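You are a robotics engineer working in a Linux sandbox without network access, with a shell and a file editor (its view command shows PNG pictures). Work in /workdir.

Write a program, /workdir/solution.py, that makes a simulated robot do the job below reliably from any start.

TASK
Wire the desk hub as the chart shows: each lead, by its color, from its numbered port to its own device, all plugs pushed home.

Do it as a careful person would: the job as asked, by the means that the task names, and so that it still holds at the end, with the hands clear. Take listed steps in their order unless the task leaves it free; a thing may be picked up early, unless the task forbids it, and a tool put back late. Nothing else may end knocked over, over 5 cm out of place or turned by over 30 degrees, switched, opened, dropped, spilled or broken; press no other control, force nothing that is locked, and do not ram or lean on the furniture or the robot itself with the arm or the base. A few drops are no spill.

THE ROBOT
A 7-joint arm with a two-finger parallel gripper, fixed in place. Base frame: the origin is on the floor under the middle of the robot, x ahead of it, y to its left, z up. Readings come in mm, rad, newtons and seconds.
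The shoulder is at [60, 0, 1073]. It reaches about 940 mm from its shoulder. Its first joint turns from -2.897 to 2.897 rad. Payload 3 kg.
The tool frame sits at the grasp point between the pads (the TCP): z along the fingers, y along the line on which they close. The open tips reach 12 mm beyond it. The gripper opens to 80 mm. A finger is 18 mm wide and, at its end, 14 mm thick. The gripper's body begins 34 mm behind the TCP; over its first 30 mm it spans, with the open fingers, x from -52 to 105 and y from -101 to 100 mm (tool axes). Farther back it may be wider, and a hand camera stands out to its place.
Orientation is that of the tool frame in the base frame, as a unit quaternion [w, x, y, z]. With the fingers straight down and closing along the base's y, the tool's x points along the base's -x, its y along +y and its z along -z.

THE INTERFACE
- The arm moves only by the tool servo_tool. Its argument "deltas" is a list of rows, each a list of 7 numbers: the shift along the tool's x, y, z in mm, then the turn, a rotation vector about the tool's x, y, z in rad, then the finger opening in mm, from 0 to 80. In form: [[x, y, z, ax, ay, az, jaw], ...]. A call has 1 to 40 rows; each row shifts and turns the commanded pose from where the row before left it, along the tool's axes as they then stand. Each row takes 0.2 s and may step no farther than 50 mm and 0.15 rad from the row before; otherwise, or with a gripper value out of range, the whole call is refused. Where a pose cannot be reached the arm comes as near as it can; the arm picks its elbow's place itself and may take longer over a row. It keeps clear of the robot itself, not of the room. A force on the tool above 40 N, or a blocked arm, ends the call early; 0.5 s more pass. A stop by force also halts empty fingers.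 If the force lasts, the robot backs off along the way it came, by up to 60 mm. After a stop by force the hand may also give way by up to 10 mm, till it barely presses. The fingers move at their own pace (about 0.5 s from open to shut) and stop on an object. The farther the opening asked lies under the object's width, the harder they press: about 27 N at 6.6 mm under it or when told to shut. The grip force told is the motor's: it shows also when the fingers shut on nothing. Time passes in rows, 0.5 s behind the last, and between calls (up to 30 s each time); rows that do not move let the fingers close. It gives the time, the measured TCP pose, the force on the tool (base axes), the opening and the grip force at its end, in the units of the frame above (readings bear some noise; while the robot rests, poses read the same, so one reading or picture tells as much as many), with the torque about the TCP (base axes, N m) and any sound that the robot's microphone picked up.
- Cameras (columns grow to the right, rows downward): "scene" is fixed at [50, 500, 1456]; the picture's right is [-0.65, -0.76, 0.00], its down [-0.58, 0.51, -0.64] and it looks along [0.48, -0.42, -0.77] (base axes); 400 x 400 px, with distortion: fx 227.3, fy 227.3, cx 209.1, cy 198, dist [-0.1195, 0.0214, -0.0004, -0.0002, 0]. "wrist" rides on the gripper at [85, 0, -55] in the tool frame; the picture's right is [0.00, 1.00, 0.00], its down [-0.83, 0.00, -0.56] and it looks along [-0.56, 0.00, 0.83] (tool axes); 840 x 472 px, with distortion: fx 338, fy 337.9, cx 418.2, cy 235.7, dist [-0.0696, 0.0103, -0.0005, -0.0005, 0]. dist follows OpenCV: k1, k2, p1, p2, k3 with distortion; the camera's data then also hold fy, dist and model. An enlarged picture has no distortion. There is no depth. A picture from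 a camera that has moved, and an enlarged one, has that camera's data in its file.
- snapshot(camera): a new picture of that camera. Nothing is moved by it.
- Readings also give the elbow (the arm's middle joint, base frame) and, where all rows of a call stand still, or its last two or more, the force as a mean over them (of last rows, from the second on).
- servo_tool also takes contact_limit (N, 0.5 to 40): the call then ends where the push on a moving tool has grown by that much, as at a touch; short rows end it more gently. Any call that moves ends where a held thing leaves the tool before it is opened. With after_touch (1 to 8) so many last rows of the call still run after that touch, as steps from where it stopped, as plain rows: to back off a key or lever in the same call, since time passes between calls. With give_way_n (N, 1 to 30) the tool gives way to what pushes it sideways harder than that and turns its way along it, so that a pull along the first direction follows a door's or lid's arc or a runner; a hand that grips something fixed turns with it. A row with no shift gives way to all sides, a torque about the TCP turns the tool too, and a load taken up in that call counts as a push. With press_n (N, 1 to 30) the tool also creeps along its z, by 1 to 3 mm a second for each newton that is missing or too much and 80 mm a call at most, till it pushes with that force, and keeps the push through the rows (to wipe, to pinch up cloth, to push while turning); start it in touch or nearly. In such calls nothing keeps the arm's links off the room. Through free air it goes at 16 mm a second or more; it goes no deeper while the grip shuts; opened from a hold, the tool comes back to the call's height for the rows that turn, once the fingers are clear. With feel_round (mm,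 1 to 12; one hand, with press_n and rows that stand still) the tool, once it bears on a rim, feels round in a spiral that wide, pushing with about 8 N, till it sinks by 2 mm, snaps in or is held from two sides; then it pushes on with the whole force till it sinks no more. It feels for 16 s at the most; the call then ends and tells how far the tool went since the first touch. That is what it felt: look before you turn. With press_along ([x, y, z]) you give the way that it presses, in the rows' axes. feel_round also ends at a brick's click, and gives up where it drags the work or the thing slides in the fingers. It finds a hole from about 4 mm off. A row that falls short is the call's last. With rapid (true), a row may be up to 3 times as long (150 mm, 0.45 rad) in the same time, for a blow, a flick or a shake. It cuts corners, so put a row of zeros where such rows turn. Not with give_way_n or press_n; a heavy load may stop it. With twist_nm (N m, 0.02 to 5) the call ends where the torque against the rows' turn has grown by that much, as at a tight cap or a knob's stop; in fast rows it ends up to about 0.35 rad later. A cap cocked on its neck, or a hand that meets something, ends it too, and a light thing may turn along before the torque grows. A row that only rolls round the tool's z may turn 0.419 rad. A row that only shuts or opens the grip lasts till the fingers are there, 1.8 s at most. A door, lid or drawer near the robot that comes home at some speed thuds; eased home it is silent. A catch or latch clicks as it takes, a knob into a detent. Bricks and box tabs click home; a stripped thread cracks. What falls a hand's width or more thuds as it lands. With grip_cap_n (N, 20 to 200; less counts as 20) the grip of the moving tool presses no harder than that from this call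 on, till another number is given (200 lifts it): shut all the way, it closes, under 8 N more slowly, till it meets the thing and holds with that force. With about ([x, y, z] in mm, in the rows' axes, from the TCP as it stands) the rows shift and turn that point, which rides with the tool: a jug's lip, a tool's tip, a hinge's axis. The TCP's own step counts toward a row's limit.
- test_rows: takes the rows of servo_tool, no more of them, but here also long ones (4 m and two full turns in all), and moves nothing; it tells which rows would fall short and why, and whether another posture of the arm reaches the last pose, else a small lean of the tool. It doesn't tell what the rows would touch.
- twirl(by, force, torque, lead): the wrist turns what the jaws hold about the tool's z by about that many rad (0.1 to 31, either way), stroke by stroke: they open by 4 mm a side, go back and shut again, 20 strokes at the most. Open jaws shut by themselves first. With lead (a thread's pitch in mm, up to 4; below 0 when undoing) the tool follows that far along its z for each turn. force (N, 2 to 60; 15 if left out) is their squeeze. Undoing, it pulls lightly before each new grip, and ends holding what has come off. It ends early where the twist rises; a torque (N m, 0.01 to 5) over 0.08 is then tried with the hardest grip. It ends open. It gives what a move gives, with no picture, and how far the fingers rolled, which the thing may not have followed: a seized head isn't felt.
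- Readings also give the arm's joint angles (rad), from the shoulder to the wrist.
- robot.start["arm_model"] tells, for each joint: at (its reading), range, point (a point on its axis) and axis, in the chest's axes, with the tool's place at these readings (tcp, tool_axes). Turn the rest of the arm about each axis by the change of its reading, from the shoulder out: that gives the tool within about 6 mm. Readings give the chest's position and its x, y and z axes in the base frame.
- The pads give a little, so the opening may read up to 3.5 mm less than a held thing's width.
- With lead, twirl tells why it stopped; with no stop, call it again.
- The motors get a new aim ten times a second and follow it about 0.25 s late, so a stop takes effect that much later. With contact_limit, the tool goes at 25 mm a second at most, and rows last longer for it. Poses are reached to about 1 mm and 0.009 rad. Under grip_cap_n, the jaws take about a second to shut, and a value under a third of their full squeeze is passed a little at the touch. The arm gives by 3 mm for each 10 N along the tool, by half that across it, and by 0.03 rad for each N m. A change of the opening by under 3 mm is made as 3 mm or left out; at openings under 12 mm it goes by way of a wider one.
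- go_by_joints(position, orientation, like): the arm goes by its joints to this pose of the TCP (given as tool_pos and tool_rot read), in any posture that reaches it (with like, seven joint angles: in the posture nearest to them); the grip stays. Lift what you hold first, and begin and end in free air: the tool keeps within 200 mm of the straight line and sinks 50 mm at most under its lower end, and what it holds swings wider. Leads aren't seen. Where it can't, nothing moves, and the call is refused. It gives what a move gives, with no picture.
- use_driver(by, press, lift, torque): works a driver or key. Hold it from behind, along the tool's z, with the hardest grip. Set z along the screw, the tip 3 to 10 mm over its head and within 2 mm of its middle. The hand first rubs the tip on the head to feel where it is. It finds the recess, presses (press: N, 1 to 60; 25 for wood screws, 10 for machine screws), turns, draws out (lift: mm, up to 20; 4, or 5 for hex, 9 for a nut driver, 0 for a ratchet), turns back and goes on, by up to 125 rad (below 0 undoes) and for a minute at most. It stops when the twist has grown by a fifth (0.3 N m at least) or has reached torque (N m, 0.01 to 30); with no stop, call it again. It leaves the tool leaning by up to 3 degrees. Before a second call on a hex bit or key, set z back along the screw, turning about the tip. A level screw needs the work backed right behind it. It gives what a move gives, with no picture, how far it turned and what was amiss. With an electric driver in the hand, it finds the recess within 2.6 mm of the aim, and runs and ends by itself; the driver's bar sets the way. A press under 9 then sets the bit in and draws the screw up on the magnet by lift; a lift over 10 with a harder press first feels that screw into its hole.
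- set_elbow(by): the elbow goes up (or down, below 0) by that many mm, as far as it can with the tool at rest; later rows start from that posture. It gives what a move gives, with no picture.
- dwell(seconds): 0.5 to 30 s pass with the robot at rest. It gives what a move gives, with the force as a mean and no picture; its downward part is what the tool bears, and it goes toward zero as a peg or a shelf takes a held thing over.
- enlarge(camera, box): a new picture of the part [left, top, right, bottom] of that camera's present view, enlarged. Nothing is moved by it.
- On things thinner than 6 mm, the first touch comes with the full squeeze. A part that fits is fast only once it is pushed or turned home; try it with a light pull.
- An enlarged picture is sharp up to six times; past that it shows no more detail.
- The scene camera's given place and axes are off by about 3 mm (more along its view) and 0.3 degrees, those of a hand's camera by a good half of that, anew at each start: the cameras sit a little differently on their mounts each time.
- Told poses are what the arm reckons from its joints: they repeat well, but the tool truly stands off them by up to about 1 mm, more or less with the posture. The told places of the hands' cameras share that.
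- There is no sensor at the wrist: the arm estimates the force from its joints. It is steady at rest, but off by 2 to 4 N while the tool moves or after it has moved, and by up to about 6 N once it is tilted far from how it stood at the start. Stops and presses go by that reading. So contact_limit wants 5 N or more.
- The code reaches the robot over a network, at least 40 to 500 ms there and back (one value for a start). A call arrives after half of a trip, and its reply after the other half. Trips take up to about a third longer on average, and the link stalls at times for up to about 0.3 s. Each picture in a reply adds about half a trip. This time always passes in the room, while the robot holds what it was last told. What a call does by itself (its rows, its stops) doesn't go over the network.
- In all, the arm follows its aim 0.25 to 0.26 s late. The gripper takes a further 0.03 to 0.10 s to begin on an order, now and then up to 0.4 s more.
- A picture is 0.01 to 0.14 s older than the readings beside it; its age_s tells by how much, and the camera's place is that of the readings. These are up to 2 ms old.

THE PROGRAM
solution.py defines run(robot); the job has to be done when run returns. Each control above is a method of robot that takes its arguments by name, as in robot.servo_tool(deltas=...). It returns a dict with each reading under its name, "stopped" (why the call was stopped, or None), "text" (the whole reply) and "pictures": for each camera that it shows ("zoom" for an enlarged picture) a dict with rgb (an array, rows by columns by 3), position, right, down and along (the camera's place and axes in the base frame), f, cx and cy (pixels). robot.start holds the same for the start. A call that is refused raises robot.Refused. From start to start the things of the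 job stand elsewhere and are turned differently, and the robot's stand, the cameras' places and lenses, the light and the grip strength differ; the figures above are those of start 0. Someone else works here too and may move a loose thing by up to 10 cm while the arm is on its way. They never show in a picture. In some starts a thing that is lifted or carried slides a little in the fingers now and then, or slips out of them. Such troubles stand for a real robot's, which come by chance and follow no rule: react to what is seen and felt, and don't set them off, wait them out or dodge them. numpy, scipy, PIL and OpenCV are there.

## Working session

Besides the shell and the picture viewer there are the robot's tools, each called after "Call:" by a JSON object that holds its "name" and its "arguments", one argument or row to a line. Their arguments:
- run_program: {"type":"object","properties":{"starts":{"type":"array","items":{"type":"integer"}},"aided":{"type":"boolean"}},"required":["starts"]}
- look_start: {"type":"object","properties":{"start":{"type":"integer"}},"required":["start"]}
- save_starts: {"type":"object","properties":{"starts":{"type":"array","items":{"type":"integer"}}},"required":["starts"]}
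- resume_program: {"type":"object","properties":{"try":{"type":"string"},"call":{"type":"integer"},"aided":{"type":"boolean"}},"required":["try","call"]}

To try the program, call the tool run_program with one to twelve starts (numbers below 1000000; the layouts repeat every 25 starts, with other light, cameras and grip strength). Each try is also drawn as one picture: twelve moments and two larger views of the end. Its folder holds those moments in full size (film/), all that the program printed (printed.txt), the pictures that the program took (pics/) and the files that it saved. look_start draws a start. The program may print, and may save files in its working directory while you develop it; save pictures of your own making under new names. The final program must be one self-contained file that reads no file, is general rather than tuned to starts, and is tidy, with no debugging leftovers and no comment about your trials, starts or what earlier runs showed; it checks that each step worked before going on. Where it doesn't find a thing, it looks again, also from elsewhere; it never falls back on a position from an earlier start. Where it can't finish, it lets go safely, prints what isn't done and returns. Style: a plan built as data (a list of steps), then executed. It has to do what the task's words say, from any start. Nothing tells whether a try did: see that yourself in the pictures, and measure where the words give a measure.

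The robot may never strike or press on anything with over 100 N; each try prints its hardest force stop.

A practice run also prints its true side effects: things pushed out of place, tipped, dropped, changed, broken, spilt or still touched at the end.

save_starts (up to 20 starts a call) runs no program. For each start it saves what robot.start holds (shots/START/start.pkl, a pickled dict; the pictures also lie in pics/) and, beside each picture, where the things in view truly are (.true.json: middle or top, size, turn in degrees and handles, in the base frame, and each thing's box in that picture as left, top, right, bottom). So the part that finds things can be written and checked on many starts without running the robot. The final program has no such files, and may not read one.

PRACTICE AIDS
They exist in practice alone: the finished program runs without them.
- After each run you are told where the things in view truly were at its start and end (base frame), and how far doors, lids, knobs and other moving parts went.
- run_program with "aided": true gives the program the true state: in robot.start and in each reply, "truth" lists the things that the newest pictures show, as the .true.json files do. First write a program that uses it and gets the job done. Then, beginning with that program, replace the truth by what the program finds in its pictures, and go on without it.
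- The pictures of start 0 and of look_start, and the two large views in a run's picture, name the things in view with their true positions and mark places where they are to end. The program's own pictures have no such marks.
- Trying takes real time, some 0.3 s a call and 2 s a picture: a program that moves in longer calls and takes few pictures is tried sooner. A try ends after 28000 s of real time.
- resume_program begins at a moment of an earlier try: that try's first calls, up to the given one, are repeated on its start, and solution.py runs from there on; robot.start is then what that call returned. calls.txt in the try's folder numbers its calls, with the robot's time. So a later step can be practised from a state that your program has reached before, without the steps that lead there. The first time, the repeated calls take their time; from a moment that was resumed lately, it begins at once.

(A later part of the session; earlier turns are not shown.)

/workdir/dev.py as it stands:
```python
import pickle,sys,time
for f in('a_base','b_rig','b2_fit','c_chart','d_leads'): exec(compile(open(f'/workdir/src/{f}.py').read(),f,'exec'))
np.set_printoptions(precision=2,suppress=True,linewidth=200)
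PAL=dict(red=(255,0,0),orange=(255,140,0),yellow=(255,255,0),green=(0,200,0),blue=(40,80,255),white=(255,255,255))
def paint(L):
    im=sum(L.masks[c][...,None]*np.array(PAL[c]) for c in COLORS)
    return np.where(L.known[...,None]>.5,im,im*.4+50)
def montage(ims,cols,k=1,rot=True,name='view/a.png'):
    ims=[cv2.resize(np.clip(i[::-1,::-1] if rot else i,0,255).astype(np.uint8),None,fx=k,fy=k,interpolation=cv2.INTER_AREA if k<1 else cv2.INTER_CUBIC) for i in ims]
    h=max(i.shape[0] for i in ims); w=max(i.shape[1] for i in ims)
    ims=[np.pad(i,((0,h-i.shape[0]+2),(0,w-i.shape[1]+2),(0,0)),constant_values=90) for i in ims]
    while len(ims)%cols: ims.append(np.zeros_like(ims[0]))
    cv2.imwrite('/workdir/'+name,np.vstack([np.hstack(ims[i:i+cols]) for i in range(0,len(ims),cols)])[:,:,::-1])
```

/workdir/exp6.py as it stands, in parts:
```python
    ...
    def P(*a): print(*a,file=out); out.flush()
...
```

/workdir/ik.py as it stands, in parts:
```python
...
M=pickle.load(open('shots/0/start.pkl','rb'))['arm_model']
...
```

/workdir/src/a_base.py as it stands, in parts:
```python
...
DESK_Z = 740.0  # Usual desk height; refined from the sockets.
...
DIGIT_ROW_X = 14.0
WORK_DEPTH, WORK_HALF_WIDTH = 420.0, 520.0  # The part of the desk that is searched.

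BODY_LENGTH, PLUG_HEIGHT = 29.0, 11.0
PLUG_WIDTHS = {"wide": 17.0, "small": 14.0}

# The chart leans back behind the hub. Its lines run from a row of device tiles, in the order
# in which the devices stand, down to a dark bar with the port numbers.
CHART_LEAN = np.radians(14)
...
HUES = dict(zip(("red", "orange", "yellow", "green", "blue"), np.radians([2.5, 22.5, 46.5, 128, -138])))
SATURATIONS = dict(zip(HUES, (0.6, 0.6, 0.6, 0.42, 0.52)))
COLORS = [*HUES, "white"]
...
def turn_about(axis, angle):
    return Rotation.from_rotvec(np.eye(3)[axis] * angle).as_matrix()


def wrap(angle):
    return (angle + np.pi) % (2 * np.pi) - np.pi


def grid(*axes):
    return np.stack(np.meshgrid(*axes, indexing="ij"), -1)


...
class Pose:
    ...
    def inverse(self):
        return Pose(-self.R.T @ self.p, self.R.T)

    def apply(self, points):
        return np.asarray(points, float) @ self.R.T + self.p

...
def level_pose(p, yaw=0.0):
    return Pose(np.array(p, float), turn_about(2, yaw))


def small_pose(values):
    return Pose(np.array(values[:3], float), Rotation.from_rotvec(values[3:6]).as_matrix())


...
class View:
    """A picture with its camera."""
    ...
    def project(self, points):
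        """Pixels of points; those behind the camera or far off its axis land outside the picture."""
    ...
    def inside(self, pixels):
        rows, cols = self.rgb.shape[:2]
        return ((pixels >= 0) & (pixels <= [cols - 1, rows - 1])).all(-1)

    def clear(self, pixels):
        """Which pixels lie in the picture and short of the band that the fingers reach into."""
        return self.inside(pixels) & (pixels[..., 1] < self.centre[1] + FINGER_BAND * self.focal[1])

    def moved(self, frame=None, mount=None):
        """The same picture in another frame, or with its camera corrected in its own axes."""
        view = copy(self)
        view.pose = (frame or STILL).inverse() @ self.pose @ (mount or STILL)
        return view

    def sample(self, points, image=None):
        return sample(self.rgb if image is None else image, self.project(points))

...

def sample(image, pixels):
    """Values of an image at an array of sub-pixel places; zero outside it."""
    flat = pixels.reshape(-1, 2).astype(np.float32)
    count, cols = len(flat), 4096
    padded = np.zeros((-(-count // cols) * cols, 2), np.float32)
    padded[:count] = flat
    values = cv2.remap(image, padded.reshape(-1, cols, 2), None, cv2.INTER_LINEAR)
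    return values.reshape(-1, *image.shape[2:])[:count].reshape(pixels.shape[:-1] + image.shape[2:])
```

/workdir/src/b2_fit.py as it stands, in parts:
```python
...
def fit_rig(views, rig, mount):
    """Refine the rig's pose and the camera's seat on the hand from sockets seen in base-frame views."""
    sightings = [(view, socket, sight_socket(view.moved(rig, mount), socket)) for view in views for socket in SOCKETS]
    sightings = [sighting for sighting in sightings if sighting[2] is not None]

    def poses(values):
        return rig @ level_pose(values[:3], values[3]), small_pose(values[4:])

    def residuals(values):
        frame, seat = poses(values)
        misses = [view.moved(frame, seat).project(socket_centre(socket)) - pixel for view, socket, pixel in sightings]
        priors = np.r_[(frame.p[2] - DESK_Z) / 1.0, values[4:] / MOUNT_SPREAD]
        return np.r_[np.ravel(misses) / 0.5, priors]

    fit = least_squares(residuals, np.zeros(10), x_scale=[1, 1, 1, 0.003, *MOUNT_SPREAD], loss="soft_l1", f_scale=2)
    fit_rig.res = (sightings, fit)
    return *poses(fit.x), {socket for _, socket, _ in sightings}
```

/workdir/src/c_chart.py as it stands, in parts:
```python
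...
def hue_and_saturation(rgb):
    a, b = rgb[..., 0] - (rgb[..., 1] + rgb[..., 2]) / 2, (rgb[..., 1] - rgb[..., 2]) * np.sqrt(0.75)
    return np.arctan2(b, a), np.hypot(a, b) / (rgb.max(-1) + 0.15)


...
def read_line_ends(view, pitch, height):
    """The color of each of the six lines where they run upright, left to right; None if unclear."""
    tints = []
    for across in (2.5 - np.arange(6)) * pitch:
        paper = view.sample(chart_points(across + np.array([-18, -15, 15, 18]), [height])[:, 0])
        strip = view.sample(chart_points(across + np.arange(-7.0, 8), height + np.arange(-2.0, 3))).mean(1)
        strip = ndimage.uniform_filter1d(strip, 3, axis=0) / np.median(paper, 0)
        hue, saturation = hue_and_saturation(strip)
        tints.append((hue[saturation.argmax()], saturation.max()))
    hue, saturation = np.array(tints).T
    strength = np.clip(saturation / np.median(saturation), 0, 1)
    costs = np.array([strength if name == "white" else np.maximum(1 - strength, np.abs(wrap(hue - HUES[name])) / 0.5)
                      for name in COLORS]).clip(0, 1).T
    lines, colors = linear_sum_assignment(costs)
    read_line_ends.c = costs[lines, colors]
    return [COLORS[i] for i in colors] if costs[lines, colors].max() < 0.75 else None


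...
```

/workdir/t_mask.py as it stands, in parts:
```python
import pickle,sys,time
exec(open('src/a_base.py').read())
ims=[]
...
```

```bash
cd /workdir
python3 - <<'E'
exec(open('ik.py').read())
np.set_printoptions(precision=1,suppress=True,linewidth=200)
print(P,A.round(2),rng.round(2),M['tcp'],M['tool_axes'],at)
def line_dist(p,a,q,b):
    n=np.cross(a,b); return abs((q-p)@n)/np.linalg.norm(n)
z=np.array(M['tool_axes'])[2]; tcp=np.array(M['tcp'])+[0,0,1073]
print('L',(tcp-P[5])@z,'off',line_dist(P[5],A[5],P[6],A[6]),np.linalg.norm(P[3]-P[1]),np.linalg.norm(P[5]-P[3]))
E
grep -h -A1 FAN runs/008_start{17,6,1,12}/printed.txt | cut -c1-330; cat tab.py | head -30
```

```text
6 -340 30 0: j4=0.47 e=8.1 | 8: j4=0.71 e=0.0 | 15: j4=0.88 e=0.0 | 22: j4=0.98 e=0.0 | 30: j4=1.04 e=0.0
6 -340 34 0: j4=0.47 e=4.0 | 8: j4=0.76 e=0.0 | 15: j4=0.90 e=0.0 | 22: j4=0.97 e=0.0 | 30: j4=1.00 e=0.0
6 -252 20 0: j4=1.15 e=0.0 | 8: j4=1.27 e=0.0 | 15: j4=1.36 e=0.0 | 22: j4=1.42 e=0.0 | 30: j4=1.41 e=0.0
6 -252 30 0: j4=1.23 e=0.0 | 8: j4=1.32 e=0.0 | 15: j4=1.37 e=0.0 | 22: j4=1.39 e=0.0 | 30: j4=1.46 e=0.0
17 -340 30 0: j4=0.47 e=6.6 | 8: j4=0.71 e=0.0 | 15: j4=0.87 e=0.0 | 22: j4=0.96 e=0.0 | 30: j4=1.04 e=0.0
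17 -340 34 0: j4=0.47 e=2.0 | 8: j4=0.77 e=0.0 | 15: j4=0.89 e=0.0 | 22: j4=0.96 e=0.0 | 30: j4=1.01 e=0.0
17 -252 20 0: j4=1.10 e=0.0 | 8: j4=1.22 e=0.0 | 15: j4=1.30 e=0.0 | 22: j4=1.35 e=0.0 | 30: j4=1.33 e=0.0
17 -252 30 0: j4=1.20 e=0.0 | 8: j4=1.29 e=0.0 | 15: j4=1.34 e=0.0 | 22: j4=1.39 e=0.0 | 30: j4=1.43 e=0.0
1 -340 30 0: j4=0.76 e=0.0 | 8: j4=0.93 e=0.0 | 15: j4=1.02 e=0.0 | 22: j4=1.09 e=0.0 | 30: j4=1.11 e=0.0
1 -340 34 0: j4=0.84 e=0.0 | 8: j4=0.96 e=0.0 | 15: j4=1.03 e=0.0 | 22: j4=1.09 e=0.0 | 30: j4=1.14 e=0.0
1 -252 20 0: j4=1.16 e=0.0 | 8: j4=1.25 e=0.0 | 15: j4=1.32 e=0.0 | 22: j4=1.34 e=0.0 | 30: j4=1.32 e=0.0
1 -252 30 0: j4=1.26 e=0.0 | 8: j4=1.33 e=0.0 | 15: j4=1.38 e=0.0 | 22: j4=1.43 e=0.0 | 30: j4=1.45 e=0.0
14 -340 30 0: j4=1.31 e=0.0 | 8: j4=1.38 e=0.0 | 15: j4=1.43 e=0.0 | 22: j4=1.45 e=0.0 | 30: j4=1.48 e=0.0
14 -340 34 0: j4=1.33 e=0.0 | 8: j4=1.37 e=0.0 | 15: j4=1.40 e=0.0 | 22: j4=1.48 e=0.0 | 30: j4=1.41 e=0.0
14 -252 20 0: j4=1.49 e=0.0 | 8: j4=1.55 e=0.0 | 15: j4=1.58 e=0.0 | 22: j4=1.56 e=0.0 | 30: j4=1.52 e=0.0
14 -252 30 0: j4=1.54 e=0.0 | 8: j4=1.59 e=0.0 | 15: j4=1.66 e=0.0 | 22: j4=1.66 e=0.0 | 30: j4=1.62 e=0.0
[[  60.     0.  1073. ]
 [  60.     0.  1073. ]
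 [ -18.1    2.4 1379.2]
 [  60.8  -11.1 1399.4]
 [ 415.6  -63.2 1239.3]
 [ 415.6  -63.2 1239.3]
 [ 502.7  -75.2 1132.3]] [[ 0.   0.   1. ]
 [ 0.   1.   0. ]
 [-0.2  0.   1. ]
 [ 0.2  1.   0. ]
 [ 0.8 -0.1 -0.6]
 [ 0.1  1.   0. ]
 [-0.   0.  -1. ]] [[-2.9  2.9]
 [-1.7  1.7]
 [-2.9  2.9]
 [ 0.1  3. ]
 [-2.9  2.9]
 [-0.6  3.1]
 [-3.6  2.1]] [502.7, -75.1, -40.7] [[-1.0, -0.0004, 0.0006], [-0.0004, 1.0, 0.0003], [-0.0006, 0.0003, -1.0]] [-0.  -0.2 -0.1  2.5 -0.   0.9 -0.1]
L 206.94417 off 87.99069723498494 326.58966609493336 392.72058769562875
FAN 30 would fall short: row 1 (row 1: the arm is stretched; short by 25.0 mm and 0.035 rad; no clear posture reaches the last pose from here)
FAN 33 would fall short: row 1 (row 1: the arm is stretched; short by 21.0 mm and 0.035 rad; no clear posture reaches the last pose from here)
True [1.173, 1.052, -0.843, 1.134, 0.665, 1.279, -1.22]
--
FAN 30 would fall short: row 1 (row 1: the arm is stretched; short by 27.0 mm and 0.035 rad; no clear posture reaches the last pose from here)
FAN 33 would fall short: row 1 (row 1: the arm is stretched; short by 24.0 mm and 0.035 rad; no clear posture reaches the last pose from here)
True [0.934, 1.002, -0.613, 1.073, 0.456, 1.243, -1.229]
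--
FAN 30 would fall short: row 1 (row 1: joint 1, 2 at its end (1 is at the shoulder); short by 11.0 mm and 0.017 rad; no clear posture reaches the last pose from here)
FAN 33 would fall short: row 1 (row 1: joint 1, 2 at its end (1 is at the shoulder); short by 5.0 mm and 0.0 rad; another posture of the arm reaches the last pose)
True [2.485, -1.141, -1.998, 1.279, -1.051, 1.407, -0.374]
--
FAN 30 every row is in reach
FAN 33 every row is in reach
True [2.417, -1.131, -1.963, 1.363, -1.063, 1.398, -0.33]
import json,numpy as np
names=set()
for s in range(30):
    T={}
    for c in('scene','wrist'):
        for t in json.load(open(f'shots/{s}/pics/000_{c}.true.json'))['things']:
            T[t['name']]=t; names.add(t['name'])
    out=[]
    for col in 'yellow white red orange blue green'.split():
        for k in('wide','small'):
            t=T.get(f'{col} {k} plug')
            if t: out.append(f"{col[0]}{k[0]}({t['centre'][0]:.0f},{t['centre'][1]:.0f},{t['centre'][2]:.0f}|{t.get('yaw',0):.0f},{t.get('tilt')})")
    print(s,' '.join(out))
print(names)
for n,t in T.items():
    if 'plug' in n: print(n,t['size'])
```

```bash
cd /workdir && python3 - <<'E'
s=open('src/a_base.py').read()
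s=s.replace("WORK_DEPTH, WORK_HALF_WIDTH = 420.0, 520.0  # The part of the desk that is searched.","WORK_LOW, WORK_HIGH = (-420.0, -376.0), (0.0, 520.0)  # Corners of the part of the desk that is searched.")
s=s.replace("BODY_LENGTH, PLUG_HEIGHT = 29.0","BODY_LENGTH, PLUG_HEIGHT = 29.5")
open('src/a_base.py','w').write(s)
s=open('src/c_chart.py').read().replace("    read_line_ends.c = costs[lines, colors]\n",""); open('src/c_chart.py','w').write(s)
s=open('src/b2_fit.py').read().replace("    fit_rig.res = (sightings, fit)\n","").replace("(frame.p[2] - DESK_Z) / 1.0","frame.p[2] - DESK_Z"); open('src/b2_fit.py','w').write(s)
E
cat > src/d_leads.py <<'E'


# ---------------------------------------------------------------- finding plugs


@dataclass(frozen=True)
class Plug:
    """Plug axes: x toward its tip, z up, the origin in the middle of its body's front."""
    color: str
    pose: Pose
    width: float
    misfit: float


class LeadView:
    """How much each pixel of a rig-frame view shows each lead's color, and where that can be told."""

    def __init__(self, view):
        self.view = view
        rows, cols = view.rgb.shape[:2]
        pixels = grid(np.arange(0.0, rows, 4), np.arange(0.0, cols, 4))[..., ::-1] + 1.5
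        rays = view.rays(pixels)
        on_desk = (view.pose.p - rays * view.pose.p[2] / np.minimum(rays[..., 2:], -1e-3))[..., :2]
        desk = view.clear(pixels) & ((on_desk > WORK_LOW) & (on_desk < WORK_HIGH)).all(-1)
        self.known = cv2.resize(np.float32(desk), (cols, rows))

        def shrunk(image):
            return cv2.resize(image, desk.shape[::-1], interpolation=cv2.INTER_AREA)

        self.desk_color = np.median(shrunk(view.rgb)[desk], 0)
        rgb = cv2.GaussianBlur(view.rgb, (0, 0), 0.7) / self.desk_color
        self.masks = color_masks(rgb)
        colored, gray = sum(self.masks.values()), np.float32(rgb.mean(-1))
        bare = desk & ~ndimage.binary_dilation(shrunk(colored) > 0.1, iterations=2)
        filled = shrunk(gray)[tuple(ndimage.distance_transform_edt(~bare, return_indices=True)[1])]
        kernel = 2 * round(5 * view.focal[0] / view.pose.p[2]) + 5
        level = cv2.resize(np.float32(cv2.medianBlur(np.uint8((100 * filled).clip(1, 255)), kernel)), (cols, rows))
        self.masks["white"] = ((100 * gray / level - 1.15) / 0.3).clip(0, 1) * (1 - colored)
        self.any_lead = colored + self.masks["white"]

    def evidence(self, color):
        """Per pixel: the color's mask, and the weight it has where no other lead or thing is in the way."""
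        mask = self.masks[color]
        return np.dstack([mask, self.known * (1 - 2 * (self.any_lead - mask)).clip(0, 1), self.known])


def color_masks(rgb):
    hue, saturation = hue_and_saturation(rgb)
    nearest = np.argmin([np.abs(wrap(hue - HUES[name])) for name in HUES], 0)
    return {name: np.float32(nearest == i) * np.float32(2 * saturation / SATURATIONS[name] - 0.5).clip(0, 1)
            for i, name in enumerate(HUES)}


def color_maps(looks, color, points):
    """How much all views, and the views on average, show the color at these points; half where it is hidden."""
    mask, weight, known = np.moveaxis([look.view.sample(points, look.evidence(color)) for look in looks], -1, 0)
    in_sight = known.sum(0) > 1.5
    hull = (1 - weight * (1 - mask)).min(0) * (0.5 + 0.5 * weight.max(0))
    return hull * in_sight, ((weight * mask).sum(0) + 0.05) / (weight.sum(0) + 0.1) * in_sight


def guess_plugs(looks, color, low, high):
    """Level poses between two corners on the desk where the color has a plug's shape, the best first."""
    axes = [np.arange(a - 50.0, b + 50.0) for a, b in zip(low, high)]
    top = color_maps(looks, color, grid(*axes, [10.0])[:, :, 0])[0]
    cord = cv2.dilate(color_maps(looks, color, grid(*axes, [6.5])[:, :, 0])[1], np.ones((3, 3)))
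    cells = np.argwhere((cv2.blur(top, (9, 9)) > 0.55)[50:-50, 50:-50]) + 50
    cells = cells[cells.sum(1) % 2 == 0][:3000]
    if not len(cells):
        return []
    yaws = np.radians(np.arange(0, 360, 5))
    spins = np.array([turn_about(2, yaw)[:2, :2].T for yaw in yaws])

    def share(image, xs, ys):
        probes = grid(np.array(xs) + BODY_LENGTH / 2, ys).reshape(-1, 2)
        return sample(image, (cells[:, None, None] + probes @ spins)[..., ::-1]).mean(-1)

    body, behind = np.linspace(-BODY_LENGTH + 2, -2, 6), -BODY_LENGTH - np.array([5, 9, 13, 17, 21])
    scores = (share(top, body, [-5, 0, 5]) - 0.7 * share(top, body, [-12, 12]) - 0.5 * share(top, [3, 5], [-6.5, 6.5])
              - 0.5 * share(top, behind[:2], [-7, 7]) + 0.5 * share(cord, behind, [0])
              - 0.3 * share(cord, [14, 18, 22], [0]) + 0.05 * np.cos(yaws))
    guesses, free = [], scores.max(1) > 0.8
    while free.any() and len(guesses) < 3:
        best = np.flatnonzero(free)[scores[free].max(1).argmax()]
        centre = level_pose([axes[0][cells[best, 0]], axes[1][cells[best, 1]], 5.5], yaws[scores[best].argmax()])
        guesses.append((scores[best].max(), centre @ level_pose([BODY_LENGTH / 2, 0, 0])))
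        free &= np.abs((cells - cells[best]) @ centre.R[:2, :2] / [26, 11]).max(1) > 1
    return guesses


def bevelled_box(xs, half_width, half_height, bevel=0.9):
    corners = grid(xs, [-half_width, half_width], [-half_height, half_height]).reshape(-1, 3)
    inward = -np.sign(corners - corners.mean(0)) * bevel
    return np.vstack([corners + inward * (1 - axis) for axis in np.eye(3)])


def coverage(view, points, pixels, softness=0.7):
    """How much the outline of a convex solid covers these pixels."""
    corners = view.project(points)
    corners = corners[cv2.convexHull(np.float32(corners), returnPoints=False)[:, 0]]
    normals = (np.roll(corners, -1, 0) - corners) @ [[0, -1], [1, 0]]
    normals /= np.linalg.norm(normals, axis=1, keepdims=True) + 1e-9
    outside = (pixels @ normals.T - (corners * normals).sum(1)).max(1)
    return 1 / (1 + np.exp(np.clip(outside / softness, -30, 30)))


def fit_plug(looks, color, guess):
    """The plug whose outline agrees best with the color in all views. Of white, only the top is sure to show."""
    patches, around = [], guess.apply(bevelled_box([-BODY_LENGTH - 6, 6], 13.5, 8))
    for look in looks:
        corners = look.view.project(around)
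        if look.view.inside(corners).any() and corners.min() > -500:
            pixels = grid(*(np.arange(a, b, 1.5) for a, b in zip(corners.min(0), corners.max(0)))).reshape(-1, 2)
            mask, weight, _ = sample(look.evidence(color), pixels).T
            keep = (weight > 0.5) & (coverage(look.view, around, pixels) > 0.5)
            patches.append((look.view, pixels[keep], mask[keep]))
    relief, tip = bevelled_box([-BODY_LENGTH - 14, -BODY_LENGTH + 2], 3.8, 3.8), bevelled_box([-2, 10], 6.2, 2.4)

    def residuals(values):
        pose, body = guess @ small_pose(values), bevelled_box([-BODY_LENGTH, 0], values[6] / 2, PLUG_HEIGHT / 2)
        sure, maybe = (body[body[:, 2] > 0], [body, relief, tip]) if color == "white" else (body, [body, relief])
        misses = []
        for view, pixels, mask in patches:
            most = np.max([coverage(view, pose.apply(part), pixels) for part in maybe], 0)
            misses.append(mask - np.clip(mask, coverage(view, pose.apply(sure), pixels), most))
        return np.concatenate([*misses, values[2:5] / [2.0, 0.1, 0.1], [(values[6] - 15) / 5]])

    fit = least_squares(residuals, [0, 0, 0, 0, 0, 0, 15], x_scale=[1, 1, 1, 0.1, 0.1, 0.05, 1], ftol=1e-3, max_nfev=15)
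    return Plug(color, guess @ small_pose(fit.x), fit.x[6], np.mean(fit.fun ** 2))


def find_plugs(looks, color, low=WORK_LOW, high=WORK_HIGH):
    """The loose plugs of a color, the surest first."""
    plugs = [(score, fit_plug(looks, color, pose)) for score, pose in guess_plugs(looks, color, low, high)]
    plugs = [(score - 5 * plug.misfit, plug) for score, plug in plugs if 9 < plug.width < 20 and plug.pose.p[2] < 20]
    return [plug for score, plug in sorted(plugs, key=lambda entry: -entry[0]) if score > 0.75]


def find_clutter(looks, plug):
    """Places on the desk around a plug, in cells of CLUTTER_CELL, on or over which something else lies."""
    span = np.arange(-135, 135, CLUTTER_CELL)
    points = grid(span + plug.pose.p[0] - 30, span + plug.pose.p[1], [2, 5, 8, 12, 17, 23, 29, 35])
    labels = []
    for look in looks:
        masks = [cv2.dilate(look.masks[name], np.ones((5, 5) if name == "white" else (3, 3))) for name in COLORS]
        label = np.where(look.known > 0.5, np.argmax([np.full_like(look.known, 0.5), *masks], 0) + 1, 0)
        labels.append(sample(np.uint8(label), look.view.project(points), cv2.INTER_NEAREST))
    labels = np.array(labels)
    solid = (labels != 1).all(0)
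    x, y, _ = np.moveaxis(plug.pose.inverse().apply(points[:, :, 0]), -1, 0)
    own = {plug.color: (x < 8) & (np.abs(y) < np.where(x > -BODY_LENGTH - 12, plug.width / 2 + 4, 1 - x / 8))}
    own["white"] = own.get("white", False) | ((np.abs(x - 5) < 9) & (np.abs(y) < 9))
    taken = [(solid & ((labels == i + 2).sum(0) >= 2)).any(-1) & ~own.get(name, np.False_) for i, name in enumerate(COLORS)]
    return points[:, :, 0][np.any(taken, 0)]
E
python3 - <<'E'
s=open('/workdir/src/a_base.py').read()
s=s.replace("def sample(image, pixels):","def sample(image, pixels, method=cv2.INTER_LINEAR):").replace("None, cv2.INTER_LINEAR)","None, method)")
s=s.replace('''
# The chart leans''','''CLUTTER_CELL = 1.5

# The chart leans''',1) if 'CLUTTER_CELL' not in s else s
open('/workdir/src/a_base.py','w').write(s)
E
cat > t_plug.py <<'E'
exec(open('dev.py').read())
R=pickle.load(open('rigs.pkl','rb')); ims=[]
for s in R:
    log=pickle.load(open(f'runs/008_start{s}/log.pkl','rb')); t0=time.time(); rig=Pose(*R[s][:2])
    looks=[LeadView(View(log[f'survey{i}'][0]).moved(rig,Pose(*R[s][2:]))) for i in range(5)]
    tr={t['name']:t for k in log if k!='rig' for t in log[k][4] if 'plug' in t['name']}
    for c in COLORS:
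        G=guess_plugs(looks,c,WORK_LOW,WORK_HIGH); sc=[g[0] for g in G]; F=find_plugs(looks,c)
        if len(G)!=2 or min(sc)<1.1 or len(F)!=2: print(s,c,len(F),np.round(sc,2),[g[1].p for g in G],[(round(p.width,1),round(p.misfit,3)) for p in F])
        for p in F:
            T=[(np.linalg.norm(rig.inverse().apply(t['centre'])-p.pose.p),n,t) for n,t in tr.items() if n.startswith(c)]
            if not T or min(T)[0]>35: continue
            _,n,t=min(T); dy=np.degrees(wrap(np.radians(t['yaw']+90)-rig.yaw-p.pose.yaw))
            if abs(dy)>3: print('  yaw',s,n,dy)
    print(s,round(time.time()-t0,1))
E
python3 t_plug.py
```

```text
0 green 1 [1.28 0.84] [array([ -90.92, -339.46,    5.5 ]), array([ -69.7 , -284.48,    5.5 ])] [(np.float64(12.8), np.float64(0.006))]
0 6.0
1 white 2 [1.47 0.99] [array([-210.25,   73.  ,    5.5 ]), array([-237.69,   12.29,    5.5 ])] [(np.float64(12.6), np.float64(0.003)), (np.float64(15.2), np.float64(0.007))]
  yaw 1 white wide plug -179.0156605315748
1 5.9
  yaw 3 yellow small plug 4.758335442960956
3 6.2
6 5.8
7 yellow 0 [] [] []
7 6.2
8 yellow 0 [] [] []
8 green 1 [0.99] [array([ -56.63, -324.23,    5.5 ])] [(np.float64(12.1), np.float64(0.023))]
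8 5.7
12 yellow 0 [] [] []
12 5.5
13 yellow 0 [] [] []
13 5.5
16 red 2 [1.52 1.42 0.81] [array([-14.31, -74.29,   5.5 ]), array([-13.31, -13.29,   5.5 ]), array([-67.71,  93.69,   5.5 ])] [(np.float64(16.9), np.float64(0.006)), (np.float64(13.7), np.float64(0.003))]
16 blue 1 [0.95] [array([ -73.31, -202.71,    5.5 ])] [(np.float64(16.6), np.float64(0.01))]
16 5.8
17 orange 2 [1.52 1.52 0.8 ] [array([-26.47, -24.44,   5.5 ]), array([-15.47, -83.44,   5.5 ]), array([-129.92, -134.46,    5.5 ])] [(np.float64(16.7), np.float64(0.003)), (np.float64(14.0), np.float64(0.003))]
17 yellow 0 [] [] []
17 white 0 [] [] []
17 5.6
18 white 0 [] [] []
18 6.3
22 green 0 [] [] []
22 white 2 [1.2  0.89] [array([-57.31, 181.29,   5.5 ]), array([-72.31, 240.29,   5.5 ])] [(np.float64(16.5), np.float64(0.003)), (np.float64(12.7), np.float64(0.003))]
22 5.6
```

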